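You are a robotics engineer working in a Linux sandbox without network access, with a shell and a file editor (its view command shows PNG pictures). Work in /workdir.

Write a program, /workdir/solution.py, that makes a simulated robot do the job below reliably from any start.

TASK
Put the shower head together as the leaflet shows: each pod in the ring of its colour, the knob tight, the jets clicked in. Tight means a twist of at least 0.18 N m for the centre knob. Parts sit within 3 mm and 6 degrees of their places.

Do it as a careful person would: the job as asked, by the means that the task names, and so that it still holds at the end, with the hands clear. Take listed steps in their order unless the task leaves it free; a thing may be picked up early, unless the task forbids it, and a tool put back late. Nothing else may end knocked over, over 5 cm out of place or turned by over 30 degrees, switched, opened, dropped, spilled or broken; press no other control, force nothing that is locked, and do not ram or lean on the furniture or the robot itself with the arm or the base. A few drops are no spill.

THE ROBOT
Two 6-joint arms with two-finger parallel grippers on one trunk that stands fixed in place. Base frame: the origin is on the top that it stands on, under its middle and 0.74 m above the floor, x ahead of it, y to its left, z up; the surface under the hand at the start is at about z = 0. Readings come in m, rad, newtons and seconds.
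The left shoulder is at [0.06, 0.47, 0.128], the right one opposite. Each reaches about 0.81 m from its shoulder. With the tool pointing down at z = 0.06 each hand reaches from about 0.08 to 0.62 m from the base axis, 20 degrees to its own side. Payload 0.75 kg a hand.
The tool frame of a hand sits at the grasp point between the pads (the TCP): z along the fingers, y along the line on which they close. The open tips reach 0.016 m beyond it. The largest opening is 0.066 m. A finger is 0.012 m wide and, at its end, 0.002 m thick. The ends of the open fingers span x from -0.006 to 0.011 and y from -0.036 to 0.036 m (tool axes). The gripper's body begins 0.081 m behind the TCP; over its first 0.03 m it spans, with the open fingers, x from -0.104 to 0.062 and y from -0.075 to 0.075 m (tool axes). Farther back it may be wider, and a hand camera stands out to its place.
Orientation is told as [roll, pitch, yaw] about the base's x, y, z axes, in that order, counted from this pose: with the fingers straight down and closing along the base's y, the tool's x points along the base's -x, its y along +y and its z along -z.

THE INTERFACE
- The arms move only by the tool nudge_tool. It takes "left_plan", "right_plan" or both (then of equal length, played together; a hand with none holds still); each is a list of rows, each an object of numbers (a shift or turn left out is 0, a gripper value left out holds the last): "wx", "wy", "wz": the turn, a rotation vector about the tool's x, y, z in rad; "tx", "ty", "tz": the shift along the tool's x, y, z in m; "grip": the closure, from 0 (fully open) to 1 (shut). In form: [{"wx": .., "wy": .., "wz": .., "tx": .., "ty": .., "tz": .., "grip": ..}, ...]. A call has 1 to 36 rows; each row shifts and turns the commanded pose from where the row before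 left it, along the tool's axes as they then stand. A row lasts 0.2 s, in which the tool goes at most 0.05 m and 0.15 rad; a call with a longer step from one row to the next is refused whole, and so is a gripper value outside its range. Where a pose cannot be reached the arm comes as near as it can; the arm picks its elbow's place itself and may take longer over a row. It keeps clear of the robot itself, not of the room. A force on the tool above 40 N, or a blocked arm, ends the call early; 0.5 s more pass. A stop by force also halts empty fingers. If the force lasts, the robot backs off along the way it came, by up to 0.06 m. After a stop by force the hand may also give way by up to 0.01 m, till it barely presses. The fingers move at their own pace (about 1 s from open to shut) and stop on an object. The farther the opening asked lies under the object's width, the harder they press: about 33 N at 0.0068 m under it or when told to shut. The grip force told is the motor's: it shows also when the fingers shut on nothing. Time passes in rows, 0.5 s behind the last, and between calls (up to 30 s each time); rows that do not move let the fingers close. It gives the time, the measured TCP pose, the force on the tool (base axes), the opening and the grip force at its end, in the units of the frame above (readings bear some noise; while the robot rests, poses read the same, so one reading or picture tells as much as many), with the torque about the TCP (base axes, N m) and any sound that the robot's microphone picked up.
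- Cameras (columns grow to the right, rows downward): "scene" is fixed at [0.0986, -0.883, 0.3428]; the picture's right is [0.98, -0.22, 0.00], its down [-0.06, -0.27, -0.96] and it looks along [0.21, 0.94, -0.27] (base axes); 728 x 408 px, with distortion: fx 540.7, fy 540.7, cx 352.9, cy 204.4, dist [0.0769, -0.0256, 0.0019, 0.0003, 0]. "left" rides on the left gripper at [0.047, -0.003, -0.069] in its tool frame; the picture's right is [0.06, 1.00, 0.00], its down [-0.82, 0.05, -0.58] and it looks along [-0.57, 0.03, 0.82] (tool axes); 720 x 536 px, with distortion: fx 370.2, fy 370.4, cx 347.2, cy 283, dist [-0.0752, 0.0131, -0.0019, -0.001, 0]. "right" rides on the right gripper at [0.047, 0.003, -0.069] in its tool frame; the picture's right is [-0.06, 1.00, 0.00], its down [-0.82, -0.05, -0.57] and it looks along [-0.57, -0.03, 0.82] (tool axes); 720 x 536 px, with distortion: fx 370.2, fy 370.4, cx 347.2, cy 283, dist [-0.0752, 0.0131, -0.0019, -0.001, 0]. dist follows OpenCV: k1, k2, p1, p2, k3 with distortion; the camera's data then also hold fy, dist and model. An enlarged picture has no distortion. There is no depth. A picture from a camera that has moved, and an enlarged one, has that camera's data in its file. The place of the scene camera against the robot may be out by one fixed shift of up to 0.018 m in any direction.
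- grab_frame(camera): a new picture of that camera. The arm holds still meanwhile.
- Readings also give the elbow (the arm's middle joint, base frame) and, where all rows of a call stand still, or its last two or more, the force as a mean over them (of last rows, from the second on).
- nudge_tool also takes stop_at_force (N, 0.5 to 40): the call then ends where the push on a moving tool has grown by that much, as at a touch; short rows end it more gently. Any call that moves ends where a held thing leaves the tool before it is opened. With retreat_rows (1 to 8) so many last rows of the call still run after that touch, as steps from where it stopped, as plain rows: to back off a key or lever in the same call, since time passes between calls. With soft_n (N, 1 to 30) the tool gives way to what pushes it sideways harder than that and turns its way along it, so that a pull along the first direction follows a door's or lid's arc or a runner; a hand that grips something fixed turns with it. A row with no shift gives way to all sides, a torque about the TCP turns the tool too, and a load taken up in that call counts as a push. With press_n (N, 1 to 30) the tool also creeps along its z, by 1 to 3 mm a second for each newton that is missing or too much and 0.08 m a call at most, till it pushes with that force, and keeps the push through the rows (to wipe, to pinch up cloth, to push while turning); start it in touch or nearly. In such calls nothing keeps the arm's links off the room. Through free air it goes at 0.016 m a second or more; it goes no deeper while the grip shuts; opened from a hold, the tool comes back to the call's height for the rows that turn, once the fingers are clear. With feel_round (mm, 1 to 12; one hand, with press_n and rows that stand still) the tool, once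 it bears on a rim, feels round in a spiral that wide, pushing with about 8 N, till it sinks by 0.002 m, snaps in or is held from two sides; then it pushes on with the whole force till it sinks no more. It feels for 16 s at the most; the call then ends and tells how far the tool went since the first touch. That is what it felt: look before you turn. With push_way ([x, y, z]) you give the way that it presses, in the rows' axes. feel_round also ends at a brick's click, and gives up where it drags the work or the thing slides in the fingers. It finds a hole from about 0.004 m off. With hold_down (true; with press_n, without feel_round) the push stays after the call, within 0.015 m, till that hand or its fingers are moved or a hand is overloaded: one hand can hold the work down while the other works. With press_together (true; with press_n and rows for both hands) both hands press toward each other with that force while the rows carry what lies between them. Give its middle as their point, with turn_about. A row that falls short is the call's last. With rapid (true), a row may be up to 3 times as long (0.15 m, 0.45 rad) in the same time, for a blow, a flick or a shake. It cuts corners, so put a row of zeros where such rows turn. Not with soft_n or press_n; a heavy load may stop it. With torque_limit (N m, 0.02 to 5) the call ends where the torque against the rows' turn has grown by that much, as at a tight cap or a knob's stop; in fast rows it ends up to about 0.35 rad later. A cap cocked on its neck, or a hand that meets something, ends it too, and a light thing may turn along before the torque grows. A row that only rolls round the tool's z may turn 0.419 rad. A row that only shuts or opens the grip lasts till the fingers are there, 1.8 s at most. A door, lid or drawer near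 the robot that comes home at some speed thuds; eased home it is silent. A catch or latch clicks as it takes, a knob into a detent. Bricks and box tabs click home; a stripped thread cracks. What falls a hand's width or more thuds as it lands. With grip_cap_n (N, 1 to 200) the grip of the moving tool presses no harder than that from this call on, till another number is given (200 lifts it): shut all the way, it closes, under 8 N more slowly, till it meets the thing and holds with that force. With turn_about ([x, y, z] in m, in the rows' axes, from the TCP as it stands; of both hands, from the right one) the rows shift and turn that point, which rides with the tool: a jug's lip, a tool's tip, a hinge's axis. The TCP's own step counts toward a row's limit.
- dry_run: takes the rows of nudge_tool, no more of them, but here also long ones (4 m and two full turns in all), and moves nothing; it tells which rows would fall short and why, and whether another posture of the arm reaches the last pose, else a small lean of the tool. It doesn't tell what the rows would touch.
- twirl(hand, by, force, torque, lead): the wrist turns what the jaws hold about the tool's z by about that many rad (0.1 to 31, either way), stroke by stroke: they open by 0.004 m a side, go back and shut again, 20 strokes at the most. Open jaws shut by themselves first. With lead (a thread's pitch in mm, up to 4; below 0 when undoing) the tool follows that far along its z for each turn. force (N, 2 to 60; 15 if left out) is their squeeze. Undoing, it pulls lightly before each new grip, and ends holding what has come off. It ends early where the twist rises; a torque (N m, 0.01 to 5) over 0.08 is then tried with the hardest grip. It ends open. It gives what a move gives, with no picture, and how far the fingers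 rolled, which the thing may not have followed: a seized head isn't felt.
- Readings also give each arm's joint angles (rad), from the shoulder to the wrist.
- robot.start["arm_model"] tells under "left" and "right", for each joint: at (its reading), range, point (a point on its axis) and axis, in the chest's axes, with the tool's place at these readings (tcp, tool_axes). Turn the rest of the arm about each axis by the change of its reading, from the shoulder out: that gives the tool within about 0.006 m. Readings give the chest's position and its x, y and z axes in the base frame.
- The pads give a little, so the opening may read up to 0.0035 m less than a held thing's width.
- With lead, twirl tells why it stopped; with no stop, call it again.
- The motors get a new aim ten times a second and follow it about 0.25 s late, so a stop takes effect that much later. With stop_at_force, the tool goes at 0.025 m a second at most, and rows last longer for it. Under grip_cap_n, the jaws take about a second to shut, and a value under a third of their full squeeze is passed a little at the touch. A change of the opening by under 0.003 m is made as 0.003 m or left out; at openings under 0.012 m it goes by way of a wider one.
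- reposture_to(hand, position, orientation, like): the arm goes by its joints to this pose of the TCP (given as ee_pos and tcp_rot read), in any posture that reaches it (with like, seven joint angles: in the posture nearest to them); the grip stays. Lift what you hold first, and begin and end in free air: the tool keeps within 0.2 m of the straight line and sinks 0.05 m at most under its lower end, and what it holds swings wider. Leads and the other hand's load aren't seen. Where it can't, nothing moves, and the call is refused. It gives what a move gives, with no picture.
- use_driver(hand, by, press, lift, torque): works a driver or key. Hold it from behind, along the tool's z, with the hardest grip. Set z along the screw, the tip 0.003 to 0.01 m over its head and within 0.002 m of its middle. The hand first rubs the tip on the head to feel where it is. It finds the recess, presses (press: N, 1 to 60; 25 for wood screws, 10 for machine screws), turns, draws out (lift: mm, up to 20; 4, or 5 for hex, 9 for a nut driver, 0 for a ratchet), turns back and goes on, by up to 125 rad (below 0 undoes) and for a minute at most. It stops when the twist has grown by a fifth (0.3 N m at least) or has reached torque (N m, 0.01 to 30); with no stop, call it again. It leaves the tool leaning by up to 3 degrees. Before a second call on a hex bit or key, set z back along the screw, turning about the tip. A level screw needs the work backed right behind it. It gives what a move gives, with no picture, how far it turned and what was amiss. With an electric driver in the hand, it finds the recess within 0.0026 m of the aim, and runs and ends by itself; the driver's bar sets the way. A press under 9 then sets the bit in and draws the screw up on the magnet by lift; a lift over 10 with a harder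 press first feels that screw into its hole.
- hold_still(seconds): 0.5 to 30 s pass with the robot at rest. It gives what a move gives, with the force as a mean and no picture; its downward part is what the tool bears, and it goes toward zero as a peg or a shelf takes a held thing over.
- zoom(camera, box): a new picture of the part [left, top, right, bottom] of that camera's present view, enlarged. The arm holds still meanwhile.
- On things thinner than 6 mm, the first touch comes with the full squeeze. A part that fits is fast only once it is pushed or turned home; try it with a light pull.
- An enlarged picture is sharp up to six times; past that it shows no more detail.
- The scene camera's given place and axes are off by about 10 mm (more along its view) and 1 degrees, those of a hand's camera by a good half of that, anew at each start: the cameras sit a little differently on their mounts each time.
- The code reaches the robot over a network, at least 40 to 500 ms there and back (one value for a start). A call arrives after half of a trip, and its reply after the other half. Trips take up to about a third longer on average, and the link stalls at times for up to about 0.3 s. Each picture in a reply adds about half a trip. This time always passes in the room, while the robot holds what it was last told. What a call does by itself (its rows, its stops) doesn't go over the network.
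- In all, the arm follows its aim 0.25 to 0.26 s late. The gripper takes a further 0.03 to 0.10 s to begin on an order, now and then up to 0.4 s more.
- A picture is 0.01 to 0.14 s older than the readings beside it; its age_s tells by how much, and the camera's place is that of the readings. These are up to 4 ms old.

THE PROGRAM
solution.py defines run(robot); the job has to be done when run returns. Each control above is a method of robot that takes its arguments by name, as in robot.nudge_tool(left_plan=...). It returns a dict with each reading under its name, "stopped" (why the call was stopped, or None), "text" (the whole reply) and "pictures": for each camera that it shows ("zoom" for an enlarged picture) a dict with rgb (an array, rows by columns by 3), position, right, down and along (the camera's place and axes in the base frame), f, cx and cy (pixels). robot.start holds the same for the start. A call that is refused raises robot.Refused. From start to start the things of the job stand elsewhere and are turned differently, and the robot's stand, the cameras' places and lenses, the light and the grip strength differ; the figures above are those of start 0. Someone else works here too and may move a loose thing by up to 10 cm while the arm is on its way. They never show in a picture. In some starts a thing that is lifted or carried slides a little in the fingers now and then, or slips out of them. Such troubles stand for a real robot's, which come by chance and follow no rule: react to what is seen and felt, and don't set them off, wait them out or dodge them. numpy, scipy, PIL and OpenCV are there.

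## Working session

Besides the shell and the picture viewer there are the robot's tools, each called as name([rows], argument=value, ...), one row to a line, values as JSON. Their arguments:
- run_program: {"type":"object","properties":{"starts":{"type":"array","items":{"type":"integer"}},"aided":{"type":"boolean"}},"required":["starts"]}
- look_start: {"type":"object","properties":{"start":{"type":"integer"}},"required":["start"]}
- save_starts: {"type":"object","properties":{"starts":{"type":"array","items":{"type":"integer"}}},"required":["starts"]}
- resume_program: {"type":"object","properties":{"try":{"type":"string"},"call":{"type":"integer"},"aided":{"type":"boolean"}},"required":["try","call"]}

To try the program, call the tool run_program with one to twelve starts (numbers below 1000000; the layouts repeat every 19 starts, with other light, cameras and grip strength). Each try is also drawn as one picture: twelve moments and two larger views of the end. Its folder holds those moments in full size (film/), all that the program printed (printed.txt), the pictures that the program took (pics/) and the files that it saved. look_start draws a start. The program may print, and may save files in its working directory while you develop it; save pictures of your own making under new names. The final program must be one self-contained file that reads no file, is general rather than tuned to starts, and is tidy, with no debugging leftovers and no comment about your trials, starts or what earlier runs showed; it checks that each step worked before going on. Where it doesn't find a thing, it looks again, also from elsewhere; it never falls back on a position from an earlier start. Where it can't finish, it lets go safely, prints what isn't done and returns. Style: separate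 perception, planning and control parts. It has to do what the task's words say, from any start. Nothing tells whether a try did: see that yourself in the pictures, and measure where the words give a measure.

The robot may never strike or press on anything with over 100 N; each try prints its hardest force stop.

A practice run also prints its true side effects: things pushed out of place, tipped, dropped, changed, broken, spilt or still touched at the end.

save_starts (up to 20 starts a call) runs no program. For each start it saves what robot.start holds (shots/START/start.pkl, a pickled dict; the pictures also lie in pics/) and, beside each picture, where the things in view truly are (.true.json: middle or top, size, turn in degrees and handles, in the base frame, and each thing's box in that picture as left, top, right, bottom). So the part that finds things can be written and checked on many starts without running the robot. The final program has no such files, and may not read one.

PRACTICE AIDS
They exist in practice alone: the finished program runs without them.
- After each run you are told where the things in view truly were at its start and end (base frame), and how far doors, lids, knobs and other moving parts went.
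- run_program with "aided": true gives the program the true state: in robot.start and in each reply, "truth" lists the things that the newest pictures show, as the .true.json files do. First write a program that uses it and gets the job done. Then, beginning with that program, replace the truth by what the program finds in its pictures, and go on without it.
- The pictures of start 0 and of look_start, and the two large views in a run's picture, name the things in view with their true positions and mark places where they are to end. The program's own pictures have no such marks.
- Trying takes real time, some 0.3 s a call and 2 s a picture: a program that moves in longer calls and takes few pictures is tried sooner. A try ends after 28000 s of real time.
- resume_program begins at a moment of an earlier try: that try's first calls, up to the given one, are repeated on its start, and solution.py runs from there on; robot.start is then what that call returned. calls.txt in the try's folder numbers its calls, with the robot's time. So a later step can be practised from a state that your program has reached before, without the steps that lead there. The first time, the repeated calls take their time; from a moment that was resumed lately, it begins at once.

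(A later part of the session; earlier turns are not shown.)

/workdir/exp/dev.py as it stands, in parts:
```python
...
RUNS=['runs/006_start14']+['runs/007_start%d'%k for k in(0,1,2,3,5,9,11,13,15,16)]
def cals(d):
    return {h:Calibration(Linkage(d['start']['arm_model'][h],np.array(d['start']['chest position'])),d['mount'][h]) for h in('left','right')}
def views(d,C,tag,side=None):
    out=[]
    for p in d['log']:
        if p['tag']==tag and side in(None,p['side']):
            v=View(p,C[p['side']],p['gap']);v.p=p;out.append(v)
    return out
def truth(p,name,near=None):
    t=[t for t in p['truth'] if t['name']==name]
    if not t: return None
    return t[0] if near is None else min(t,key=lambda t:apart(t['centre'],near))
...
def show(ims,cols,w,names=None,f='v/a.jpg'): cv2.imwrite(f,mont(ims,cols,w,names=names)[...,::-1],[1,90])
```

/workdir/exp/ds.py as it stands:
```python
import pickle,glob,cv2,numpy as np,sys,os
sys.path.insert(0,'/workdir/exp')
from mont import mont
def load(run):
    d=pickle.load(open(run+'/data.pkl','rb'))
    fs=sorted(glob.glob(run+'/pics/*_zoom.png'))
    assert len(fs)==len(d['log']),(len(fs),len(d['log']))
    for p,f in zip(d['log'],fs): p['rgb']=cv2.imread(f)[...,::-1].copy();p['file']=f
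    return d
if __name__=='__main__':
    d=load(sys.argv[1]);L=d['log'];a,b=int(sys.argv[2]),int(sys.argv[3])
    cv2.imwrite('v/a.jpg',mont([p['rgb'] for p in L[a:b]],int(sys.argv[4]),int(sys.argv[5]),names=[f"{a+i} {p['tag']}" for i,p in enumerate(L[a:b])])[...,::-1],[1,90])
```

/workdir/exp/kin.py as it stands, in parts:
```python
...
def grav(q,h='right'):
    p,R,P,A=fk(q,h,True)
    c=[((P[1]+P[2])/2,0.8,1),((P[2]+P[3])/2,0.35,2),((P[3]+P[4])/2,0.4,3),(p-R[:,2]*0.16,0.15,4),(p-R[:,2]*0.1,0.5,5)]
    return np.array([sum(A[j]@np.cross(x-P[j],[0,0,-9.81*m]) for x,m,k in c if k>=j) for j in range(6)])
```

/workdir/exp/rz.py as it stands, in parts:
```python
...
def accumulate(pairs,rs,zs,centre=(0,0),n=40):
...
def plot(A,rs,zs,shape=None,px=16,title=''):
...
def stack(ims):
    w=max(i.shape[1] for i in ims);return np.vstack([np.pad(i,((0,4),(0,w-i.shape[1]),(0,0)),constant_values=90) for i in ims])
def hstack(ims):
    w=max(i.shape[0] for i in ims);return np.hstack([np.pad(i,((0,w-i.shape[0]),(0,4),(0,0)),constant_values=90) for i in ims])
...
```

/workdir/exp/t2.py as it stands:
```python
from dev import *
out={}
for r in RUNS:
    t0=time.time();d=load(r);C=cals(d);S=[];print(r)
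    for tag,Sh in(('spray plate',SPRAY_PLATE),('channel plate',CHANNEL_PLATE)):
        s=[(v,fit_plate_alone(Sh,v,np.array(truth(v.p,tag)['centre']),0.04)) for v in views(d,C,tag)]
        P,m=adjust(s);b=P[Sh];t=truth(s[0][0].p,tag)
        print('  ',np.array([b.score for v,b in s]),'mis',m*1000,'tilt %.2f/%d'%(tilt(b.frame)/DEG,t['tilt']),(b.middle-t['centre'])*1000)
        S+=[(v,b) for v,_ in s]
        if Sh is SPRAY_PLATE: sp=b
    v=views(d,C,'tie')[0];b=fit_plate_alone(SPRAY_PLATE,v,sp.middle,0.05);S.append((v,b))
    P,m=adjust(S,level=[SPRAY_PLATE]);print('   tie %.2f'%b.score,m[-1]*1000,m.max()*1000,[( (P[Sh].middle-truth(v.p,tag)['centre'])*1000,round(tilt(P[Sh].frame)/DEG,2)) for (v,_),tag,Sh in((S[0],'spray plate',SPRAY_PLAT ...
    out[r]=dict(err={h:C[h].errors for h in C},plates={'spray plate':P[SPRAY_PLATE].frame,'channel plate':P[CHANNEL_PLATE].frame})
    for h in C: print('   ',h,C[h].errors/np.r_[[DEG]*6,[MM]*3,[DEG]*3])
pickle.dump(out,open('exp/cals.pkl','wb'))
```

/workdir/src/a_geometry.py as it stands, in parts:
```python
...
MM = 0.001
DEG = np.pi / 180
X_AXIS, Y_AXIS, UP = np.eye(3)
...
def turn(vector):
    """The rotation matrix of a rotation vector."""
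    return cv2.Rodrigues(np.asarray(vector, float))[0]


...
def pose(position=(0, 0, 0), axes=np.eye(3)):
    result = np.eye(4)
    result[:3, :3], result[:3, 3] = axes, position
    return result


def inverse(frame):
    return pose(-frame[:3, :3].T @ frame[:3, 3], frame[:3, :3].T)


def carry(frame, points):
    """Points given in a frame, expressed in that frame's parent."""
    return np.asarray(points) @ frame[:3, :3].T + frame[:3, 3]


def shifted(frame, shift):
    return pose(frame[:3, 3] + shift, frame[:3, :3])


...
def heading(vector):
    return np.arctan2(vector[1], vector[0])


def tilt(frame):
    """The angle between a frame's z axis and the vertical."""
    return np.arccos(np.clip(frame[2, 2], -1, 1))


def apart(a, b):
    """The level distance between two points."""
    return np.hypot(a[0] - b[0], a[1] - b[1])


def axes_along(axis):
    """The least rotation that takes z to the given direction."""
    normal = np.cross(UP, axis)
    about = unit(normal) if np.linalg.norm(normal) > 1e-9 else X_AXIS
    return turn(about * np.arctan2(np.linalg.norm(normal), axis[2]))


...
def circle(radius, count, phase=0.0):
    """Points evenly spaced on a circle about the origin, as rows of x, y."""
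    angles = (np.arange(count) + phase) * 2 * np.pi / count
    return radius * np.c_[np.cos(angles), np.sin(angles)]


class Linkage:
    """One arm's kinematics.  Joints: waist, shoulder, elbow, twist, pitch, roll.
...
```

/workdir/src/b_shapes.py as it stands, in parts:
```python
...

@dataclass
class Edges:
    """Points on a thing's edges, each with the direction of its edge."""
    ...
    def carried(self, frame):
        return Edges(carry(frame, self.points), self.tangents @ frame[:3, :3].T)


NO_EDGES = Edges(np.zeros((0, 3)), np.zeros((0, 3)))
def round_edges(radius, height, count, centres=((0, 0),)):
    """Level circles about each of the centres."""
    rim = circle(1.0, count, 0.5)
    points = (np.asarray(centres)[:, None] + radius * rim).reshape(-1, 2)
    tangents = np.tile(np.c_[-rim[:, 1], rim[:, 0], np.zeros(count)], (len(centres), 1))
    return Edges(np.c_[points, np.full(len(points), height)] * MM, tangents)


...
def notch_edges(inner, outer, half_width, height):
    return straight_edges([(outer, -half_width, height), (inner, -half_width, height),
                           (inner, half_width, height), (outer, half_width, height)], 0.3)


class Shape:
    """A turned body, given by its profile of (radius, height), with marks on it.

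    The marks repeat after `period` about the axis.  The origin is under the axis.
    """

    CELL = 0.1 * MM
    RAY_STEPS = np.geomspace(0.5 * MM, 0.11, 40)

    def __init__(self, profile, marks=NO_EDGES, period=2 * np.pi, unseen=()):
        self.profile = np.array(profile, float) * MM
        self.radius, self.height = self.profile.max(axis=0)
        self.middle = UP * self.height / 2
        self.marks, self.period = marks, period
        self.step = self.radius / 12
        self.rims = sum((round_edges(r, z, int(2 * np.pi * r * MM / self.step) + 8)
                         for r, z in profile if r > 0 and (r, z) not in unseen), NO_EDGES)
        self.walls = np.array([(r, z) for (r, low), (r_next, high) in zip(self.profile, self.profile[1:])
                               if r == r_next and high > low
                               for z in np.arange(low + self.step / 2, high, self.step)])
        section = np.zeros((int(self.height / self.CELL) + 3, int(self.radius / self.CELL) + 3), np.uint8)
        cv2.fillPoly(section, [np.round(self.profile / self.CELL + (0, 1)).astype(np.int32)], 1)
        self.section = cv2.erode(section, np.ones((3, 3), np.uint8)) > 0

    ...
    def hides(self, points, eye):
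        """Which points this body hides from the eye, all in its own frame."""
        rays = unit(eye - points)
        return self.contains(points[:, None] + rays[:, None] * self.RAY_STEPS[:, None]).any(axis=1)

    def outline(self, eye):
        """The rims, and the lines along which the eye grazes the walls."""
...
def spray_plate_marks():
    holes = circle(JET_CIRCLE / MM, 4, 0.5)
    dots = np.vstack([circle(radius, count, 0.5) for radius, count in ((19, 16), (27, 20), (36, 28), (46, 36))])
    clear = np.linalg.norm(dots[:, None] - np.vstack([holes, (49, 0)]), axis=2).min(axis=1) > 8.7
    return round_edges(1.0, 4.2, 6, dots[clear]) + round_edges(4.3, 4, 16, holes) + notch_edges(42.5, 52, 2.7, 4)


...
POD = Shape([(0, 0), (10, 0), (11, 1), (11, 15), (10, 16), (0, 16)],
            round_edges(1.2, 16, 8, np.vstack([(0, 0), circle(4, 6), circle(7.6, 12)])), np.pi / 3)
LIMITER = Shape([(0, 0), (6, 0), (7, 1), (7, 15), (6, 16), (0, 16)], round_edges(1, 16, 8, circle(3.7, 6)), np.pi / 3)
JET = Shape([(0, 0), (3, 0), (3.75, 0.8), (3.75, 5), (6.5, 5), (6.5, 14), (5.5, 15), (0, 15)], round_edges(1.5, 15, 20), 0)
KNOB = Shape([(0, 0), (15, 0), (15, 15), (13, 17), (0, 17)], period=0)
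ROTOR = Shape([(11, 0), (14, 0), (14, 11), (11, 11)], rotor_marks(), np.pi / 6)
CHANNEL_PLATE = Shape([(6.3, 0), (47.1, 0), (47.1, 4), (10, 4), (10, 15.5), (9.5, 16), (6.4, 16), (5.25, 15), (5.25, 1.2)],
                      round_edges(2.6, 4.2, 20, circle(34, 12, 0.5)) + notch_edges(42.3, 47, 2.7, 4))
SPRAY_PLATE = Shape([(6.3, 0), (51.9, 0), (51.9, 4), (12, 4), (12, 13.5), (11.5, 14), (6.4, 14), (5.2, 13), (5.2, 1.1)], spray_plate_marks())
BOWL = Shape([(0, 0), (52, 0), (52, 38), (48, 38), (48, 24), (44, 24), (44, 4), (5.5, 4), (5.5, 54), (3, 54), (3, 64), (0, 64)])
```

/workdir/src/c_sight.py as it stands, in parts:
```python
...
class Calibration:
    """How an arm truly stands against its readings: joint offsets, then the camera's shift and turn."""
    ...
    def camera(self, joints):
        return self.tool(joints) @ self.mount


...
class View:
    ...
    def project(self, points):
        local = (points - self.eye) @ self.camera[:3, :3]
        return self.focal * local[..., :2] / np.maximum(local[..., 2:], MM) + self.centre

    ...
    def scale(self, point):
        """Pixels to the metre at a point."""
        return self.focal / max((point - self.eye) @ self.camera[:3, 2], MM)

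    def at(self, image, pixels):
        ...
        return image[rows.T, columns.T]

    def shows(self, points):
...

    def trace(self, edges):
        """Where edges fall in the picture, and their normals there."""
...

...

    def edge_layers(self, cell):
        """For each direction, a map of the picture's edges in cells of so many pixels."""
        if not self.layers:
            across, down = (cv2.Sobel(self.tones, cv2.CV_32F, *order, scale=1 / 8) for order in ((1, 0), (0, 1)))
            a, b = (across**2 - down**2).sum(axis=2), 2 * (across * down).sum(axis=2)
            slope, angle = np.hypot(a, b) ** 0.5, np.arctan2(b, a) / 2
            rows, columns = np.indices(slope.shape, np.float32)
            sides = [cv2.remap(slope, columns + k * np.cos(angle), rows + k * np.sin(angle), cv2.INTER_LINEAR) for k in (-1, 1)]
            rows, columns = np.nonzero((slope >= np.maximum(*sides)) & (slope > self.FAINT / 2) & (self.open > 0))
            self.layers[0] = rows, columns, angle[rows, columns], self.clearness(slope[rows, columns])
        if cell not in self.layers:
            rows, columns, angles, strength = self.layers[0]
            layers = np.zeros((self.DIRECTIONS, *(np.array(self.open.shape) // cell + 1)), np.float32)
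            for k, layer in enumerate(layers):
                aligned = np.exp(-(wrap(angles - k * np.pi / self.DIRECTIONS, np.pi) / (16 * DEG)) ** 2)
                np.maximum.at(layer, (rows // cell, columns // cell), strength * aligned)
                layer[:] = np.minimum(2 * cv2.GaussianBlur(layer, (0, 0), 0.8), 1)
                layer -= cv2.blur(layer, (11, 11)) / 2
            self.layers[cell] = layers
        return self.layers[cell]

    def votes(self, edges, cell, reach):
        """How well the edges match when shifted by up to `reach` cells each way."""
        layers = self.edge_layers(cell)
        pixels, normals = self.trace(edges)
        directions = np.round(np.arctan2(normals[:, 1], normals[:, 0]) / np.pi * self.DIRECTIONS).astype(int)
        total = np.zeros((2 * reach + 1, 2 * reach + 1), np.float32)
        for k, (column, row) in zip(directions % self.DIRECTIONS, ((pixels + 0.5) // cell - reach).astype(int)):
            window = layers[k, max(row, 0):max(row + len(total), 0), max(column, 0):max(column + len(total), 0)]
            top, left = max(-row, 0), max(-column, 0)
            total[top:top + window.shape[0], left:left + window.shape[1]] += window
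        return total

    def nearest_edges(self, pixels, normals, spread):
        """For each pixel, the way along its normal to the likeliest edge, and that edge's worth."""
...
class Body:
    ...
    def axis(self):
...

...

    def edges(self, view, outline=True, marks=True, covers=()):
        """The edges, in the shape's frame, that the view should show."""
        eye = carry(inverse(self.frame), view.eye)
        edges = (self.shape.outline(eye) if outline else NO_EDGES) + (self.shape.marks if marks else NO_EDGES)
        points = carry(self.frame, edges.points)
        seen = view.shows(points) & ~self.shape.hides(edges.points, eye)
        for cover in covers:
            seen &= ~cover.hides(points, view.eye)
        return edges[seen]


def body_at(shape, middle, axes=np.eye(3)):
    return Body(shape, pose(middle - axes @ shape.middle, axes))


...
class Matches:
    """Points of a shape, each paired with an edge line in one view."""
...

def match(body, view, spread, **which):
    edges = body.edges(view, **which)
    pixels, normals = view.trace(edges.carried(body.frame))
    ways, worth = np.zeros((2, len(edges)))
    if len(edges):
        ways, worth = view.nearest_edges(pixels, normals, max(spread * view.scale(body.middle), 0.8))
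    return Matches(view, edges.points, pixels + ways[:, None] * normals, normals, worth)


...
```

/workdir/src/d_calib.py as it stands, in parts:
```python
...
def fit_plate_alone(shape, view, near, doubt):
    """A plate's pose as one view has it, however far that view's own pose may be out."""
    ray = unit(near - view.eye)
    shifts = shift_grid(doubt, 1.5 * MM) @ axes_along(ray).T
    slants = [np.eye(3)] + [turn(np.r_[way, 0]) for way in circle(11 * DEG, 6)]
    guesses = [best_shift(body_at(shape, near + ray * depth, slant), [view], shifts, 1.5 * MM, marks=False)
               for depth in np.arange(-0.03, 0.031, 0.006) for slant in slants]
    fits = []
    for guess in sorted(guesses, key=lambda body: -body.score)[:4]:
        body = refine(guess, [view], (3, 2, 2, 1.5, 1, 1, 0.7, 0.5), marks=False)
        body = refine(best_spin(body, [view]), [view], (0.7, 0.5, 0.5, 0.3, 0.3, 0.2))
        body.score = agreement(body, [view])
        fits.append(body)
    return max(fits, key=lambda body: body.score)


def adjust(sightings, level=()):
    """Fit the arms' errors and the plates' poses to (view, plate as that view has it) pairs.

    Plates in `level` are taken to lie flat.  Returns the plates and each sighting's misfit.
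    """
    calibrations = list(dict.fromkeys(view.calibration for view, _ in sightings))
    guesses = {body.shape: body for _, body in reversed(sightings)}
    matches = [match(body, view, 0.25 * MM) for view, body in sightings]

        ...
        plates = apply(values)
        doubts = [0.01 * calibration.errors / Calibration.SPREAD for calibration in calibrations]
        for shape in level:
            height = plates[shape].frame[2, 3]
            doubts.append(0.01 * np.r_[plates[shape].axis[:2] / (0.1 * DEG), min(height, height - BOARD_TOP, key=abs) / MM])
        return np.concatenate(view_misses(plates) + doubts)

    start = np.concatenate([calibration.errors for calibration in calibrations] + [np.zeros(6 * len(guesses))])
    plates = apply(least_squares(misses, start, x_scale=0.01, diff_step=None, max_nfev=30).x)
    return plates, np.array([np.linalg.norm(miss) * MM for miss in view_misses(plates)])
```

```bash
cd /workdir && cat > exp/t4.py <<'EOF'
from dev import *
from kin import grav
D=pickle.load(open('exp/m.pkl','rb'))
EXT={'none':[],'focal':[0],'pp':[1,2],'grav':[3,4,5,6],'play':[7,8,9,10,11,12],'len':[13,14],'gain':[15,16,17,18,19,20],'gsign':[21,22]}
sel=sys.argv[1:] or list(EXT)
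for r,(o,start,mount) in D.items():
  for tag,h in(('spray plate','right'),('channel plate','left')):
    L=o[tag]
    if len({tuple(l['t']['centre']) for l in L})>1: continue
    link=Linkage(start['arm_model'][h],np.array(start['chest position']));C=Calibration(link,mount[h]);u0,f0=link.upper,link.fore
    a0=np.arctan2(.05955,.3)
    for l in L: l['g']=grav(l['q']+[0,-a0,a0,0,0,0])
    qm=np.mean([l['q'] for l in L],0)
    line='%s %s own %.2f |'%(r[9:],h[0],np.mean([l['own'] for l in L])*1000)
    for name in sel:
        idx=sum((EXT[k] for k in name.split('+')),[])
        def res(v):
            e=np.zeros(23);e[idx]=v[18:];C.errors=v[:12];F=L[0]['frame'].copy();F[:3,3]+=v[12:15];F[:3,:3]=turn(v[15:18])@F[:3,:3];out=[]
            link.upper=u0+e[13];link.fore=f0+e[14]
            for l in L:
                dq=np.r_[0,e[3:7]*l['g'][1:5],0]+e[7:13]*np.sign(l['q']-l['qp'])+e[15:21]*(l['q']-qm)+np.r_[0,0,0,e[21:23]*np.tanh(l['g'][3:5]/.03),0]
                X=carry(inverse(C.camera(l['q']+dq))@F,l['pts'][::3]);u=X[:,:2]/X[:,2:]*l['f']*(1+e[0])+l['c']+e[1:3]*l['f']
                out.append(((u-l['pix'][::3])*l['n'][::3]).sum(1)*np.sqrt(l['w'][::3]/l['w'][::3].sum())*X[:,2].mean()/l['f']*1000)
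            res.m=np.sqrt(np.mean([x@x for x in out]));res.F=F
            return np.concatenate(out+[0.01*v[:12]/C.SPREAD,v[18:]*0.2])
        s=least_squares(res,np.zeros(18+len(idx)),x_scale=.01,max_nfev=15);res(s.x)
        line+=' %s %.2f'%(name,res.m)+(' t%.1f %s'%(tilt(res.F)/DEG,s.x[18:]*1000) if len(sel)<4 else '')
    print(line)
EOF
python3 exp/t4.py
```

```text
start14 r own 0.05 | none 0.08 focal 0.08 pp 0.07 grav 0.07 play 0.06 len 0.07 gain 0.07 gsign 0.07
start14 l own 0.13 | none 12.39 focal 4.94 pp 12.26 grav 11.74 play 12.10 len 10.84 gain 12.00 gsign 12.16
start0 r own 0.04 | none 0.09 focal 0.09 pp 0.09 grav 0.07 play 0.07 len 0.08 gain 0.07 gsign 0.08
start0 l own 0.06 | none 0.10 focal 0.10 pp 0.10 grav 0.09 play 0.08 len 0.10 gain 0.09 gsign 0.08
start1 r own 0.07 | none 0.08 focal 0.08 pp 0.08 grav 0.08 play 0.07 len 0.08 gain 0.08 gsign 0.08
start1 l own 0.12 | none 0.14 focal 0.14 pp 0.14 grav 0.13 play 0.12 len 0.14 gain 0.13 gsign 0.14
start2 r own 0.12 | none 0.13 focal 0.13 pp 0.13 grav 0.12 play 0.12 len 0.13 gain 0.12 gsign 0.13
start2 l own 0.07 | none 0.13 focal 0.13 pp 0.13 grav 0.12 play 0.10 len 0.12 gain 0.11 gsign 0.12
start3 r own 0.08 | none 0.12 focal 0.12 pp 0.12 grav 0.11 play 0.10 len 0.12 gain 0.11 gsign 0.12
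start3 l own 0.08 | none 0.11 focal 0.11 pp 0.11 grav 0.11 play 0.08 len 0.11 gain 0.11 gsign 0.11
start5 r own 0.15 | none 0.17 focal 0.17 pp 0.17 grav 0.16 play 0.15 len 0.16 gain 0.16 gsign 0.16
start5 l own 0.06 | none 0.11 focal 0.11 pp 0.11 grav 0.10 play 0.10 len 0.11 gain 0.10 gsign 0.11
start9 r own 0.07 | none 0.09 focal 0.09 pp 0.09 grav 0.09 play 0.08 len 0.09 gain 0.09 gsign 0.09
start9 l own 0.05 | none 0.10 focal 0.10 pp 0.10 grav 0.07 play 0.07 len 0.09 gain 0.07 gsign 0.07
start11 r own 0.06 | none 0.07 focal 0.07 pp 0.07 grav 0.06 play 0.06 len 0.07 gain 0.06 gsign 0.07
start11 l own 0.05 | none 0.12 focal 0.12 pp 0.11 grav 0.11 play 0.08 len 0.11 gain 0.10 gsign 0.10
start13 r own 0.10 | none 0.23 focal 0.23 pp 0.23 grav 0.19 play 0.12 len 0.20 gain 0.19 gsign 0.16
start13 l own 0.08 | none 0.11 focal 0.11 pp 0.11 grav 0.11 play 0.09 len 0.11 gain 0.10 gsign 0.11
start15 r own 0.11 | none 0.12 focal 0.12 pp 0.12 grav 0.12 play 0.12 len 0.12 gain 0.12 gsign 0.12
start15 l own 0.07 | none 0.09 focal 0.09 pp 0.09 grav 0.08 play 0.07 len 0.08 gain 0.07 gsign 0.08
start16 r own 0.07 | none 0.08 focal 0.08 pp 0.08 grav 0.08 play 0.07 len 0.08 gain 0.08 gsign 0.08
start16 l own 0.06 | none 0.14 focal 0.14 pp 0.14 grav 0.14 play 0.08 len 0.14 gain 0.14 gsign 0.14
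```

```bash
cd /workdir && python3 exp/t4.py play; python3 - <<'EOF'
import sys;sys.path.insert(0,'exp')
from dev import *
D=pickle.load(open('exp/m.pkl','rb'))
for l in D['runs/007_start13'][0]['spray plate']: print(l['q'],(l['q']-l['qp']),l['age'],l['dq']*1000)
for l in D['runs/006_start14'][0]['channel plate']: print(heading(l['frame'][:3,0])/DEG)
EOF
```

```text
start14 r own 0.05 | play 0.06 t0.2 [ 0.5  -0.13  0.29  0.72  0.5   1.27]
start14 l own 0.13 | play 12.10 t8.9 [   2.22   22.09   58.22   -1.53   58.33 -169.19]
start0 r own 0.04 | play 0.07 t0.3 [ 1.02 -2.64 -3.51  1.23 -3.29  0.15]
start0 l own 0.06 | play 0.08 t0.2 [-0.54 -0.28 -0.72 -0.54  0.25  1.24]
start1 r own 0.07 | play 0.07 t1.0 [ 0.34  0.24 -0.03  1.07  0.03  0.74]
start1 l own 0.12 | play 0.12 t0.6 [-0.16  1.93  2.83 -0.8   2.85 -0.24]
start2 r own 0.12 | play 0.12 t0.2 [-0.64  0.47  1.26 -0.73  0.92 -0.28]
start2 l own 0.07 | play 0.10 t12.7 [ 0.84 -1.4  -2.89  1.45 -2.8  -0.42]
start3 r own 0.08 | play 0.10 t0.2 [-0.32  0.31 -0.32 -0.81 -0.2   0.1 ]
start3 l own 0.08 | play 0.08 t0.3 [ 0.04  0.48 -0.05 -0.7  -0.42 -0.94]
start5 r own 0.15 | play 0.15 t0.5 [ 0.04 -2.92 -4.39  0.76 -4.15 -0.16]
start5 l own 0.06 | play 0.10 t0.8 [ 0.18 -0.73 -0.67  0.82 -0.7   1.18]
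start9 r own 0.07 | play 0.08 t0.2 [-0.06  0.48  0.36  0.5   0.4   1.25]
start9 l own 0.05 | play 0.07 t1.7 [-0.77 -0.2   0.31 -1.01 -0.19  0.91]
start11 r own 0.06 | play 0.06 t0.3 [-0.21 -0.14 -0.26  0.09 -0.13  0.99]
start11 l own 0.05 | play 0.08 t13.6 [ 0.68 -1.36 -1.61  1.78 -1.61  1.39]
start13 r own 0.10 | play 0.12 t0.9 [0.96 4.47 5.49 0.3  3.63 1.1 ]
start13 l own 0.08 | play 0.09 t0.5 [ 0.84 -0.92 -2.07  1.15 -1.95  2.13]
start15 r own 0.11 | play 0.12 t0.1 [-0.19  0.84  0.96 -0.05  0.67 -0.88]
start15 l own 0.07 | play 0.07 t0.4 [ 0.03  0.22 -0.02  0.05  0.36 -0.11]
start16 r own 0.07 | play 0.07 t0.5 [-0.32  0.19  0.51  0.12  0.66  0.42]
start16 l own 0.06 | play 0.08 t11.8 [-0.01 -1.64 -1.31 -1.11 -1.36 -2.37]
[ 0.4   0.73  1.01  0.13  1.67 -2.7 ] [0. 0. 0. 0. 0. 0.] 0.049 [-0.58 -1.16  0.87  0.66 -1.75 -0.26]
[ 0.61  0.28  1.73 -0.23  0.92 -2.36] [ 0.21 -0.45  0.72 -0.36 -0.75  0.34] 0.045 [-0.32 -2.79  2.92  0.65 -2.83 -1.54]
[ 0.22  0.3   1.49  0.3   1.28 -1.4 ] [-0.4   0.02 -0.23  0.53  0.36  0.97] 0.041 [ 0.67 -1.95  1.22 -1.94 -1.94  0.09]
[ 0.47  0.09  1.76  0.01  1.01 -0.01] [ 0.25 -0.21  0.27 -0.3  -0.27  1.38] 0.031 [ 1.29 -0.39 -0.92 -2.94  2.55  1.92]
[ 0.48  0.81  0.68 -0.    1.95 -0.  ] [ 0.01  0.72 -1.08 -0.01  0.94  0.01] 0.027 [ 0.77  1.21 -3.33 -0.42  1.97 -0.62]
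[ 0.75  0.41  1.37 -0.3   1.39  1.64] [ 0.28 -0.4   0.69 -0.3  -0.56  1.64] 0.043 [ 0.43 -0.01 -0.65  0.74 -0.08 -1.01]
[0.35 0.27 1.74 0.23 0.92 2.36] [-0.4  -0.14  0.37  0.54 -0.47  0.72] 0.053 [-2.31 -0.47  0.18  4.27 -0.26 -6.1 ]
[ 0.59  0.84  0.65 -0.12  1.91  2.7 ] [ 0.24  0.57 -1.09 -0.35  1.    0.34] 0.026 [-0.55 -0.34  0.34  2.01 -2.23 -0.56]
-29.776657598686523
-28.93249366310703
-28.96113720807616
-148.91579057957853
-29.225982974235983
-29.529832493676658
-29.88418668621491
-28.573460185919462
```

```bash
cd /workdir && python3 - <<'EOF'
s=open('src/b_shapes.py').read()
s=s.replace("""    The marks repeat after `period` about the axis.  The origin is under the axis.
""","""    The marks repeat after `period` about the axis; the key, on the +x side, is there once.
""")
s=s.replace("period=2 * np.pi, unseen=()):","period=0.0, key=NO_EDGES, unseen=()):").replace("self.marks, self.period = marks, period","self.marks, self.period, self.key = marks, period, key")
s=s.replace("np.vstack([holes, (49, 0)])","np.vstack([holes, (49, 0)])").replace(" + notch_edges(42.5, 52, 2.7, 4)\n","\n")
s=s.replace("spray_plate_marks())","spray_plate_marks(), np.pi / 2, notch_edges(42.5, 52, 2.7, 4))")
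s=s.replace("circle(34, 12, 0.5)) + notch_edges(42.3, 47, 2.7, 4)","circle(34, 12, 0.5)), np.pi / 6, notch_edges(42.3, 47, 2.7, 4)")
s=s.replace("round_edges(1.5, 15, 20), 0)","round_edges(1.5, 15, 20))").replace(", period=0)",")").replace("2.7, 4)], 0.3)","2.7, 4)], 0.5)")
open('src/b_shapes.py','w').write(s)
s=open('src/c_sight.py').read()
a=s.index("    def edges(self, view");b=s.index("def body_at")
s=s[:a]+'''    def spun(self, angle):
        return Body(self.shape, self.frame @ pose(axes=turn(UP * angle)))

    def edges(self, view, kinds, covers=()):
        """The edges of these kinds, in the shape's frame, that the view should show."""
        eye = carry(inverse(self.frame), view.eye)
        edges = sum((self.shape.outline(eye) if kind == "outline" else getattr(self.shape, kind) for kind in kinds), NO_EDGES)
        points = carry(self.frame, edges.points)
        seen = view.shows(points) & ~self.shape.hides(edges.points, eye)
        for cover in covers:
            seen &= ~cover.hides(points, view.eye)
        return edges[seen]


'''+s[b:]
s=s.replace('''@dataclass
class Body:''','''OUTLINE, MARKS, KEY = ("outline",), ("marks",), ("key",)
ALL_EDGES = OUTLINE + MARKS + KEY


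@dataclass
class Body:''')
a=s.index("def match(");
s=s[:a]+'''def match(body, view, spread, kinds=ALL_EDGES, covers=()):
    edges = body.edges(view, kinds, covers)
    pixels, normals = view.trace(edges.carried(body.frame))
    ways, worth = np.zeros((2, len(edges)))
    if len(edges):
        ways, worth = view.nearest_edges(pixels, normals, max(spread * view.scale(body.middle), 0.8))
    return Matches(view, edges.points, pixels + ways[:, None] * normals, normals, worth)


def edge_worth(body, views, kinds=ALL_EDGES, covers=()):
    """How well the views bear out each of a body's edge points, from 0 to 1."""
    return np.concatenate([match(body, view, 0.3 * MM, kinds, covers).worth for view in views])


def agreement(body, views, kinds=ALL_EDGES, covers=()):
    worth = edge_worth(body, views, kinds, covers)
    return worth.sum() / (len(worth) + 10)


def refine(body, views, spreads, kinds=ALL_EDGES, covers=(), tilting=True):
    """Draw a body onto the edges near it, looking as far as `spreads` says (mm) in each round."""
    units = np.r_[np.ones(3), np.full(3, 1 / body.shape.radius)]
    free = np.array([True, True, True, tilting, tilting, True])
    for spread in spreads:
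        matches = [match(body, view, spread * MM, kinds, covers) for view in views]

        def misses(change):
            frame = body.moved(change * units).frame
            return np.concatenate([found.misses(frame) for found in matches])

        now = misses(np.zeros(6))
        slopes = np.array([(misses(step * 1e-5) - now) / 1e-5 for step in np.eye(6)[free]])
        change = np.zeros(6)
        change[free] = -np.linalg.solve(slopes @ slopes.T + 0.02 * np.eye(free.sum()), slopes @ now)
        moved = body.moved(np.clip(change, -5 * spread * MM, 5 * spread * MM) * units)
        if kinds == OUTLINE:
            moved = body_at(body.shape, moved.middle, turn(np.cross(body.axis, moved.axis)) @ body.frame[:3, :3])
        body = moved
    return body


def best_shifts(bodies, views, shifts, cell, kinds=OUTLINE, covers=()):
    """Each body (they share one middle) moved by the shift that matches best; the best of them first."""
    middle = bodies[0].middle
    sizes = [max(int(round(cell * view.scale(middle))), 1) for view in views]
    moves = [np.round((view.project(middle + shifts) - view.project(middle)) / size).astype(int)
             for view, size in zip(views, sizes)]
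    results = []
    for body in bodies:
        total, count = np.zeros(len(shifts)), 10
        for view, size, cells in zip(views, sizes, moves):
            edges = body.edges(view, kinds, covers).carried(body.frame)
            reach = min(np.abs(cells).max(), 150)
            total += view.at(view.votes(edges, size, reach), cells + reach)
            count += len(edges)
        results.append(Body(body.shape, shifted(body.frame, shifts[total.argmax()]), total.max() / count))
    return sorted(results, key=lambda body: -body.score)


def spun_to_marks(body, views, covers=()):
    """The body turned about its axis to where its marks match best."""
    shape = body.shape
    if not shape.period:
        return body
    cell = shape.step / 6
    spins = np.arange(0, shape.period, cell / np.hypot(*shape.marks.points[:, :2].T).max())
    total = np.zeros(len(spins))
    for view in views:
        size = max(int(round(cell * view.scale(body.middle))), 1)
        layers = view.edge_layers(size)
        for k, spin in enumerate(spins):
            pixels, normals = view.trace(shape.marks.carried(body.spun(spin).frame))
            columns, rows = np.clip((pixels + 0.5) // size, 0, np.array(layers.shape[:0:-1]) - 1).astype(int).T
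            total[k] += layers[view.direction(normals), rows, columns].sum()
    return body.spun(spins[total.argmax()])


def spun_to_key(body, views):
    """Of the turns that keep the marks in place, the one where the key shows."""
    if not len(body.shape.key):
        return body
    choices = [body.spun(spin) for spin in np.arange(0, 2 * np.pi - 0.01, body.shape.period)]
    return max(choices, key=lambda choice: edge_worth(choice, views, KEY).sum())


def finish_fit(body, views, covers=(), tilting=True):
    """From a rough pose to a fine one: the outline first, then the marks and the key."""
    coarse = max(body.shape.radius / MM / 17, 1.0)
    body = refine(body, views, coarse * np.array([1, 0.7, 0.7, 0.5, 0.3, 0.3]), OUTLINE, covers, tilting)
    body = refine(spun_to_marks(body, views), views, (0.6, 0.5, 0.3, 0.3), OUTLINE + MARKS, covers, tilting)
    body = refine(spun_to_key(body, views), views, (0.2, 0.2), ALL_EDGES, covers, tilting)
    body.score = agreement(body, views, ALL_EDGES, covers)
    return body


def shift_grid(reach, step, heights=(0.0,)):
    level = np.arange(-round(reach / step), round(reach / step) + 1) * step
    return np.stack(np.meshgrid(level, level, heights), axis=-1).reshape(-1, 3)


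def attitudes(tilts):
    """Axes spread evenly round the vertical at each of these tilts (degrees)."""
    return [axes_along(np.r_[way, np.cos(slant * DEG)]) for slant in tilts
            for way in circle(np.sin(slant * DEG), max(int(14 * np.sin(slant * DEG) + 2), 1) if slant % 180 else 1)]


def fit_anyhow(shape, views, near, reach, tilts, covers=()):
    """The best fit of a shape within reach of a point, lying at any of these tilts."""
    cell = max(shape.radius / 20, 0.6 * MM)
    shifts = shift_grid(reach, cell, np.arange(-0.012, 0.0121, cell))
    guesses = best_shifts([body_at(shape, near, axes) for axes in attitudes(tilts)], views, shifts, cell, covers=covers)
    fits = [finish_fit(guess, views, covers) for guess in guesses[:4]]
    best = max(fits, key=lambda body: evidence(body, views, covers))
    if 180 in tilts:
        flipped = finish_fit(best.moved(np.r_[0, 0, 0, best.frame[:3, 0] * np.pi]), views, covers)
        best = max(best, flipped, key=lambda body: evidence(body, views, covers))
    return best


def evidence(body, views, covers=()):
    """Edges that are there speak for a pose, and those that are missing against it."""
    return (edge_worth(body, views, ALL_EDGES, covers) - 0.3).sum()
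'''
s=s.replace('''        directions = np.round(np.arctan2(normals[:, 1], normals[:, 0]) / np.pi * self.DIRECTIONS).astype(int)
''','').replace("zip(directions % self.DIRECTIONS,","zip(self.direction(normals),")
s=s.replace('''    def edge_layers(self''','''    def direction(self, normals):
        return np.round(np.arctan2(normals[:, 1], normals[:, 0]) / np.pi * self.DIRECTIONS).astype(int) % self.DIRECTIONS

    def edge_layers(self''')
open('src/c_sight.py','w').write(s)
s=open('src/d_calib.py').read()
a=s.index("    slants = ");b=s.index("def adjust")
s=s[:a]+'''    guesses = [best_shifts([body_at(shape, near + ray * depth, axes) for axes in attitudes((0, 12))], [view], shifts, 1.5 * MM)[0]
               for depth in np.arange(-0.03, 0.031, 0.006)]
    fits = [finish_fit(guess, [view]) for guess in sorted(guesses, key=lambda body: -body.score)[:4]]
    return max(fits, key=lambda body: body.score)


def in_accord(sightings):
    """The largest group of sightings that show a plate in much the same pose."""
    def alike(a, b):
        return apart(a.middle, b.middle) < 0.035 and a.frame[:3, 0] @ b.frame[:3, 0] > np.cos(14 * DEG)

    clear = [(view, body) for view, body in sightings if body.score > 0.55]
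    return max(([pair for pair in clear if alike(pair[1], body)] for _, body in clear), key=len, default=[])


'''+s[b:]
s=s.replace("x_scale=0.01, diff_step=None,","x_scale=0.01,")
open('src/d_calib.py','w').write(s)
s=open('exp/t2.py').read()
s=s.replace("        P,m=adjust(s);","        s=in_accord(s);P,m=adjust(s);").replace("S[8]","S[-2]")
open('exp/t2.py','w').write(s)
s=open('exp/dev.py').read()
s+='''
def calibrated(r):
    d=load(r);C=cals(d);o=pickle.load(open('/workdir/exp/cals.pkl','rb'))[r]
    for h in C: C[h].errors=o['err'][h]
    d['off']=carry(o['plates']['spray plate'],SPRAY_PLATE.middle)-truth(d['log'][12],'spray plate')['centre'];d['plates']=o['plates']
    return d,C
'''
open('exp/dev.py','w').write(s)
EOF
python3 exp/t2.py | grep -v "left\|right" | cut -c1-150
cat > exp/t5.py <<'EOF'
from dev import *
from rz import *
SH={'clay bead pod':POD,'mineral bead pod':POD,'carbon bead pod':POD,'flow limiter':LIMITER,'jet nozzle':JET,'centre knob':KNOB,'massage rotor':ROTOR}
R={}
for r in RUNS:
    d,C=calibrated(r);line=''
    for tag,Sh in SH.items():
        V=views(d,C,tag)
        for k in range(0,len(V),2):
            vv=V[k:k+2];t=truth(vv[0].p,tag,vv[0].p['aim']);t2=truth(vv[1].p,tag,vv[0].p['aim'])
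            if t is None or t2 is None or t['centre']!=t2['centre'] or apart(t['centre'],vv[0].p['aim'])>0.005: print('  moved',r,tag);continue
            t0=time.time();b=fit_anyhow(Sh,vv,np.array(t['centre'])+d['off'],0.015,(0,30,60,90,120,150,180) if Sh is not ROTOR else (0,20))
            e=(b.middle-t['centre']-d['off'])*1000
            line+=' %s%s %.2f %d/%d'%('!!' if abs(tilt(b.frame)/DEG-t['tilt'])>5 else '',tag[:4],b.score,tilt(b.frame)/DEG,t['tilt'])+' z%.1f;'%e[2]
            R[r,tag,k]=b.frame
    print(r[9:],line,'%.1fs'%(time.time()-t0))
pickle.dump(R,open('exp/fits.pkl','wb'))
EOF
python3 exp/t5.py
```

```text
runs/006_start14
   [0.91 0.93 0.9  0.91 0.93 0.91 0.92 0.92] mis [0.11 0.09 0.07 0.11 0.1  0.1  0.09 0.12] tilt 0.20/0 [-3.81 -1.21  1.68]
   [0.78 0.8  0.8  0.74 0.79 0.79 0.83 0.79] mis [0.17 0.15 0.14 0.15 0.15 0.15 0.12 0.18] tilt 0.56/0 [10.48  6.47  6.08]
   tie 0.74 0.12974532477801157 0.16653529884315774 [(array([-3.46, -2.2 ,  1.35]), np.float64(0.11)), (array([ 3.28, -3.6 ,  0.95]), np.float64(0.13)
runs/007_start0
   [0.91 0.93 0.92 0.92 0.94 0.92 0.93 0.93] mis [0.16 0.07 0.1  0.08 0.12 0.1  0.11 0.13] tilt 0.98/0 [ 4.15 -7.21  6.95]
   [0.84 0.89 0.88 0.9  0.89 0.87 0.89 0.85] mis [0.15 0.12 0.1  0.09 0.11 0.12 0.11 0.13] tilt 0.19/0 [ 3.81  1.78 -2.93]
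   tie 0.89 0.11221530460093214 0.17757332142907822 [(array([-0.82, -1.95,  1.2 ]), np.float64(0.1)), (array([ 1.79, -2.83, -0.65]), np.float64(0.15))
runs/007_start1
   [0.9  0.92 0.9  0.9  0.91 0.89 0.91 0.9 ] mis [0.08 0.11 0.09 0.11 0.12 0.1  0.1  0.09] tilt 0.61/0 [-3.02  5.89  2.4 ]
   [0.81 0.85 0.77 0.83 0.79 0.82 0.84 0.82] mis [0.14 0.14 0.15 0.19 0.15 0.13 0.17 0.14] tilt 1.17/0 [5.61 7.68 7.81]
   tie 0.73 0.11761527382766046 0.17837593356619402 [(array([-0.13,  1.32,  2.4 ]), np.float64(0.55)), (array([0.49, 2.09, 2.64]), np.float64(0.45))] 
runs/007_start2
   [0.86 0.87 0.85 0.86 0.85 0.86 0.86 0.86] mis [0.15 0.15 0.15 0.13 0.15 0.12 0.17 0.15] tilt 0.25/0 [-12.48   2.02  -2.32]
   [0.85 0.85 0.86 0.87 0.85 0.83 0.86 0.83] mis [0.18 0.13 0.14 0.15 0.11 0.13 0.11 0.21] tilt 12.65/13 [ -6.45  -6.88 -11.16]
   tie 0.82 0.12820075167218528 0.29226933670326205 [(array([-7.48, -4.51, -3.44]), np.float64(0.42)), (array([-4.28, -5.42, -5.41]), np.float64(13.05
runs/007_start3
   [0.89 0.91 0.87 0.89 0.91 0.9  0.89 0.87] mis [0.12 0.17 0.18 0.24 0.11 0.18 0.14 0.12] tilt 0.16/0 [-4.05  3.86 -1.91]
   [0.82 0.87 0.83 0.87 0.83 0.86 0.87 0.83] mis [0.14 0.11 0.11 0.13 0.13 0.12 0.1  0.16] tilt 0.16/0 [-6.23  1.67 -0.42]
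   tie 0.84 0.11466003825033198 0.21310756238155473 [(array([-2.65,  2.45, -0.94]), np.float64(0.04)), (array([-5.77,  2.09,  0.  ]), np.float64(0.12)
runs/007_start5
   [0.84 0.83 0.81 0.81 0.83 0.8  0.81 0.84] mis [0.18 0.22 0.15 0.16 0.18 0.17 0.25 0.17] tilt 0.69/0 [2.93 0.76 5.08]
   [0.86 0.88 0.86 0.87 0.86 0.86 0.87 0.85] mis [0.1  0.1  0.13 0.16 0.17 0.12 0.13 0.11] tilt 0.37/0 [6.71 3.83 3.46]
   tie 0.85 0.09832613199677129 0.2109234683395408 [(array([2.56, 0.83, 3.  ]), np.float64(0.37)), (array([3.82, 0.96, 1.81]), np.float64(0.17))] 8s
runs/007_start9
   [0.9  0.91 0.89 0.9  0.92 0.9  0.9  0.91] mis [0.1  0.16 0.09 0.09 0.08 0.09 0.15 0.09] tilt 0.11/0 [13.28 -2.06 -0.36]
   [0.85 0.89 0.83 0.88 0.86 0.88 0.89 0.86] mis [0.09 0.12 0.16 0.11 0.08 0.14 0.16 0.14] tilt 0.78/0 [ 0.   -2.07  5.66]
   tie 0.88 0.09924349677575411 0.1605459454045341 [(array([9.25, 4.05, 0.77]), np.float64(0.14)), (array([4.44, 4.39, 0.53]), np.float64(0.16))] 8s
runs/007_start11
   [0.91 0.93 0.91 0.9  0.93 0.91 0.91 0.92] mis [0.08 0.09 0.07 0.08 0.08 0.09 0.12 0.1 ] tilt 0.26/0 [-8.2   8.39  2.54]
   [0.87 0.9  0.87 0.88 0.87 0.89 0.89 0.87] mis [0.14 0.09 0.11 0.08 0.22 0.17 0.08 0.1 ] tilt 13.32/12 [-5.67  7.85  9.92]
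   tie 0.90 0.09161006893391793 0.23141216109927032 [(array([-4.09,  3.37,  5.42]), np.float64(0.57)), (array([-8.33,  4.21,  3.98]), np.float64(12.86
runs/007_start13
   [0.88 0.86 0.87 0.87 0.9  0.86 0.86 0.88] mis [0.12 0.18 0.34 0.28 0.2  0.25 0.14 0.13] tilt 0.16/0 [14.65  3.56 -0.66]
   [0.84 0.87 0.84 0.85 0.81 0.88 0.88 0.84] mis [0.17 0.12 0.14 0.13 0.12 0.09 0.13 0.15] tilt 0.26/0 [ -7.16 -10.68  -2.59]
   tie 0.76 0.14892168104362646 0.26655067828965673 [(array([13.91,  5.05, -0.74]), np.float64(0.12)), (array([ 5.76,  3.79, -1.85]), np.float64(0.16)
runs/007_start15
   [0.87 0.89 0.86 0.86 0.89 0.86 0.87 0.88] mis [0.13 0.14 0.12 0.13 0.13 0.12 0.14 0.14] tilt 0.27/0 [ 2.07  0.31 -2.77]
   [0.84 0.88 0.85 0.89 0.85 0.87 0.87 0.83] mis [0.12 0.12 0.13 0.09 0.11 0.11 0.13 0.1 ] tilt 0.36/0 [9.89 3.63 1.64]
   tie 0.85 0.10033149099721664 0.14556994877685128 [(array([ 3.57, -1.63,  0.06]), np.float64(0.03)), (array([ 6.09, -1.23,  0.  ]), np.float64(0.15)
runs/007_start16
   [0.89 0.92 0.9  0.9  0.91 0.89 0.9  0.9 ] mis [0.09 0.09 0.11 0.09 0.14 0.12 0.09 0.09] tilt 0.41/0 [-3.71  5.47 -1.76]
   [0.85 0.91 0.87 0.9  0.85 0.85 0.9  0.85] mis [0.14 0.11 0.19 0.12 0.28 0.18 0.11 0.11] tilt 12.57/12 [2.01 2.6  5.51]
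   tie 0.85 0.10476953696015691 0.23670219543450524 [(array([1.49, 0.46, 2.07]), np.float64(0.46)), (array([1.32, 1.87, 2.71]), np.float64(12.35))] 8s
start14  clay 0.90 0/0 z0.6; mine 0.82 0/0 z-0.5; carb 0.86 0/0 z0.1; flow 0.88 0/0 z1.4; jet  0.67 2/0 z-0.9; jet  0.68 0/0 z-1.5; jet  0.63 87/90 z0.5; jet  0.73 178/180 z0.5; cent 0.53 1/0 z-0.7; mass 0.55 1/0 z0.3; 0.4s
start0  clay 0.93 0/0 z-1.3; mine 0.87 0/0 z-1.1; carb 0.91 31/32 z-0.9; flow 0.90 0/0 z-1.4; jet  0.72 0/0 z-1.4; jet  0.72 0/0 z-1.2; jet  0.72 0/0 z-1.4; jet  0.73 0/0 z-1.1; cent 0.57 2/0 z-1.5; mass 0.67 0/0 z-2.0; 0.3s
start1  clay 0.89 0/0 z-0.7; mine 0.84 179/180 z-0.7; carb 0.87 0/0 z-0.6; flow 0.78 0/0 z-0.2; jet  0.72 0/0 z-1.4; jet  0.72 0/0 z-1.6; jet  0.72 0/0 z-1.6; jet  0.70 1/0 z-0.8; cent 0.54 3/0 z-1.6; mass 0.57 1/0 z-0.7; 0.3s
start2  clay 0.90 0/0 z0.6; mine 0.87 0/0 z0.2; carb 0.79 0/0 z-0.2; flow 0.86 0/0 z-2.4; jet  0.69 1/0 z-1.2; jet  0.69 1/0 z0.4; jet  0.59 0/0 z-1.1; jet  0.63 3/0 z-0.4; cent 0.51 3/0 z-1.1; mass 0.63 0/0 z-1.8; 0.3s
start3  clay 0.91 0/0 z0.5; mine 0.77 0/0 z1.5; carb 0.81 0/0 z1.8; flow 0.84 0/0 z0.8; jet  0.71 0/0 z-1.0; jet  0.55 88/90 z1.0; jet  0.72 1/0 z-1.2; jet  0.63 1/0 z-0.1; cent 0.57 2/0 z-1.3; mass 0.58 0/0 z-0.4; 0.4s
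start5  clay 0.84 89/90 z-1.7; mine 0.88 0/0 z-0.9; carb 0.83 0/0 z-1.1; flow 0.84 0/0 z0.2; jet  0.70 0/0 z-1.1; jet  0.69 1/0 z-2.7; jet  0.70 0/0 z-2.4; jet  0.65 2/0 z-2.2; cent 0.51 2/0 z-1.8; mass 0.63 1/0 z-1.3; 0.3s
start9  clay 0.79 0/0 z0.0; mine 0.65 35/35 z-0.4; carb 0.88 0/0 z-0.4; flow 0.79 0/0 z-0.0; jet  0.70 1/0 z-0.7; jet  0.64 88/90 z0.6; jet  0.56 0/0 z-0.4; jet  0.72 0/0 z-0.3; cent 0.55 2/0 z-1.3; mass 0.64 0/0 z-0.6; 0.3s
start11  clay 0.86 0/0 z-0.8; mine 0.63 3/0 z-2.4; carb 0.77 1/0 z-1.8; flow 0.89 0/0 z-0.9; jet  0.66 3/0 z-3.3; jet  0.67 2/0 z-3.6; jet  0.68 3/0 z-0.2; jet  0.72 0/0 z-1.6; !!cent 0.46 144/39 z-3.8; mass 0.64 1/0 z-0.3; 0.4s
start13  clay 0.79 89/90 z-0.8; mine 0.78 0/0 z-0.6; carb 0.90 0/0 z-0.8; flow 0.85 0/0 z0.7; jet  0.69 0/0 z-0.4; jet  0.68 0/0 z1.2; jet  0.70 1/0 z0.5; jet  0.71 0/0 z0.6; cent 0.49 2/0 z0.5; !!mass 0.35 16/0 z6.2; 0.3s
start15  clay 0.87 0/0 z0.3; mine 0.71 1/0 z0.4; carb 0.60 89/90 z0.7; flow 0.89 0/0 z0.5; jet  0.71 0/0 z-0.9; jet  0.68 1/0 z-0.9; jet  0.68 1/0 z-0.8; jet  0.70 0/0 z-0.9; cent 0.58 2/0 z-1.2; mass 0.66 0/0 z0.2; 0.3s
start16  clay 0.70 1/0 z-0.0; mine 0.81 0/0 z-1.0; carb 0.77 1/0 z-0.4; flow 0.88 0/0 z0.7; jet  0.69 0/0 z-2.5; jet  0.71 0/0 z-1.3; jet  0.72 0/0 z-0.6; jet  0.70 1/0 z-0.8; cent 0.52 2/0 z-0.1; mass 0.59 0/0 z0.9; 0.3s
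```

```bash
cd /workdir && cat > exp/t6.py <<'EOF'
from dev import *
from rz import *
R=pickle.load(open('exp/fits.pkl','rb'))
SH={'clay bead pod':POD,'flow limiter':LIMITER,'jet nozzle':JET,'centre knob':KNOB,'massage rotor':ROTOR}
P={k:[] for k in list(SH)+['bowl','jet2']}
for r in RUNS:
    d,C=calibrated(r)
    for tag,Sh in SH.items():
        V=views(d,C,tag)
        for k in range(0,len(V),2):
            F=R[r,tag,k];tl=tilt(F)/DEG
            if tl<5: F=refine(Body(Sh,pose(F[:3,3],turn(UP*heading(F[:3,0])))),V[k:k+2],[.3,.3,.2],tilting=False).frame
            if Sh is JET and tl>5: P['jet2']+=[(v,F) for v in V[k:k+2]]
            elif tl<5 and (Sh is not JET or k==0): P[tag]+=[(v,F) for v in V[k:k+2]]
    if r in (RUNS[0],RUNS[1],RUNS[2],RUNS[7]):
        V=views(d,C,'bowl');t=truth(V[0].p,'shower head body');c=np.array([0.415,t['centre'][1],0.044])+d['off']
        b=best_shifts([body_at(BOWL,c)],V,shift_grid(0.012,MM,np.arange(-.006,.0061,MM)),MM)[0];b=refine(b,V,[2,1.5,1,1,.7,.5,.5,.3],OUTLINE,tilting=False)
        print('bowl',(b.middle-c)*1000,agreement(b,V));P['bowl']+=[(v,b.frame) for v in V]
ims=[]
for tag,Sh in list(SH.items())+[('jet2',JET)]:
    rs=np.arange(1,Sh.radius/MM+2,.1);zs=np.arange(-2,20,.1);ims.append(plot(accumulate(P[tag],rs,zs,n=24),rs,zs,Sh,title=tag))
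rs=np.arange(1,58,.1);zs=np.arange(-2,68,.1);B=plot(accumulate(P['bowl'],rs,zs,n=24),rs,zs,BOWL,title='bowl')
def plan(pairs,h,L,px):
    g=np.arange(-L,L,1/px)*MM;X,Y=np.meshgrid(g,-g)
    return np.median([cv2.remap(v.rgb,v.project(carry(F,np.stack([X,Y,X*0+h*MM],-1))).astype(np.float32),None,1) for v,F in pairs],0).astype(np.uint8)[...,::-1]
cv2.imwrite('v/a.jpg',hstack([B,stack([hstack(ims[:3]),hstack(ims[3:]),plan(P['massage rotor'],11,25,8)])]))
pickle.dump([(v.p['file'],F) for v,F in P['bowl']],open('exp/bowl.pkl','wb'))
EOF
python3 exp/t6.py
```

```text
bowl [ 1.59 -0.1   0.89] 0.4523745
bowl [-0.29  0.03 -0.11] 0.4524084
bowl [-0.02 -0.02  0.11] 0.43877473
bowl [-0.86  0.1   0.78] 0.43388352
clay bead pod (1.20,16.10):0.57 (11.00,14.90):0.50 (10.00,16.00):0.44 (6.30,16.00):0.25 (11.00,1.00):0.25 (8.70,16.00):0.22
flow limiter (7.00,14.90):0.52 (6.00,16.00):0.43 (7.00,1.00):0.27
jet nozzle (6.50,14.00):0.44 (1.30,15.80):0.42 (5.00,15.60):0.33 (6.40,4.30):0.24
centre knob (12.50,17.70):0.33 (14.50,15.70):0.30
massage rotor (10.30,10.10):0.53 (11.40,11.00):0.52 (14.00,10.50):0.37 (13.50,11.10):0.29 (10.30,1.20):0.29
jet2 (4.00,1.40):0.26 (6.50,4.70):0.26 (3.00,1.00):0.23 (6.20,14.60):0.22 (3.00,0.20):0.20 (6.50,14.00):0.20 (3.60,5.10):0.17 (4.10,4.30):0.16 (1.90,15.10):0.15 (4.60,16.10):0.15 (1.20,13.50):0.14 (5.30,15.70):0.13 (5.20,15.10):0.13 (3.90,16.40):0.12 (1.00,6.90):0.12 (1.00,-0.20):0.12
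bowl (49.10,38.90):0.45 (48.00,38.00):0.42 (48.10,22.00):0.41 (51.50,39.10):0.38 (47.80,23.00):0.34 (47.50,23.50):0.33 (45.30,22.60):0.32 (52.10,38.70):0.31 (5.00,51.00):0.30 (45.50,21.80):0.30 (47.20,24.70):0.29 (49.00,19.30):0.29 (44.80,23.80):0.29 (48.10,19.70):0.28 (47.90,20.40):0.28 (44.90,6.60):0.27
```

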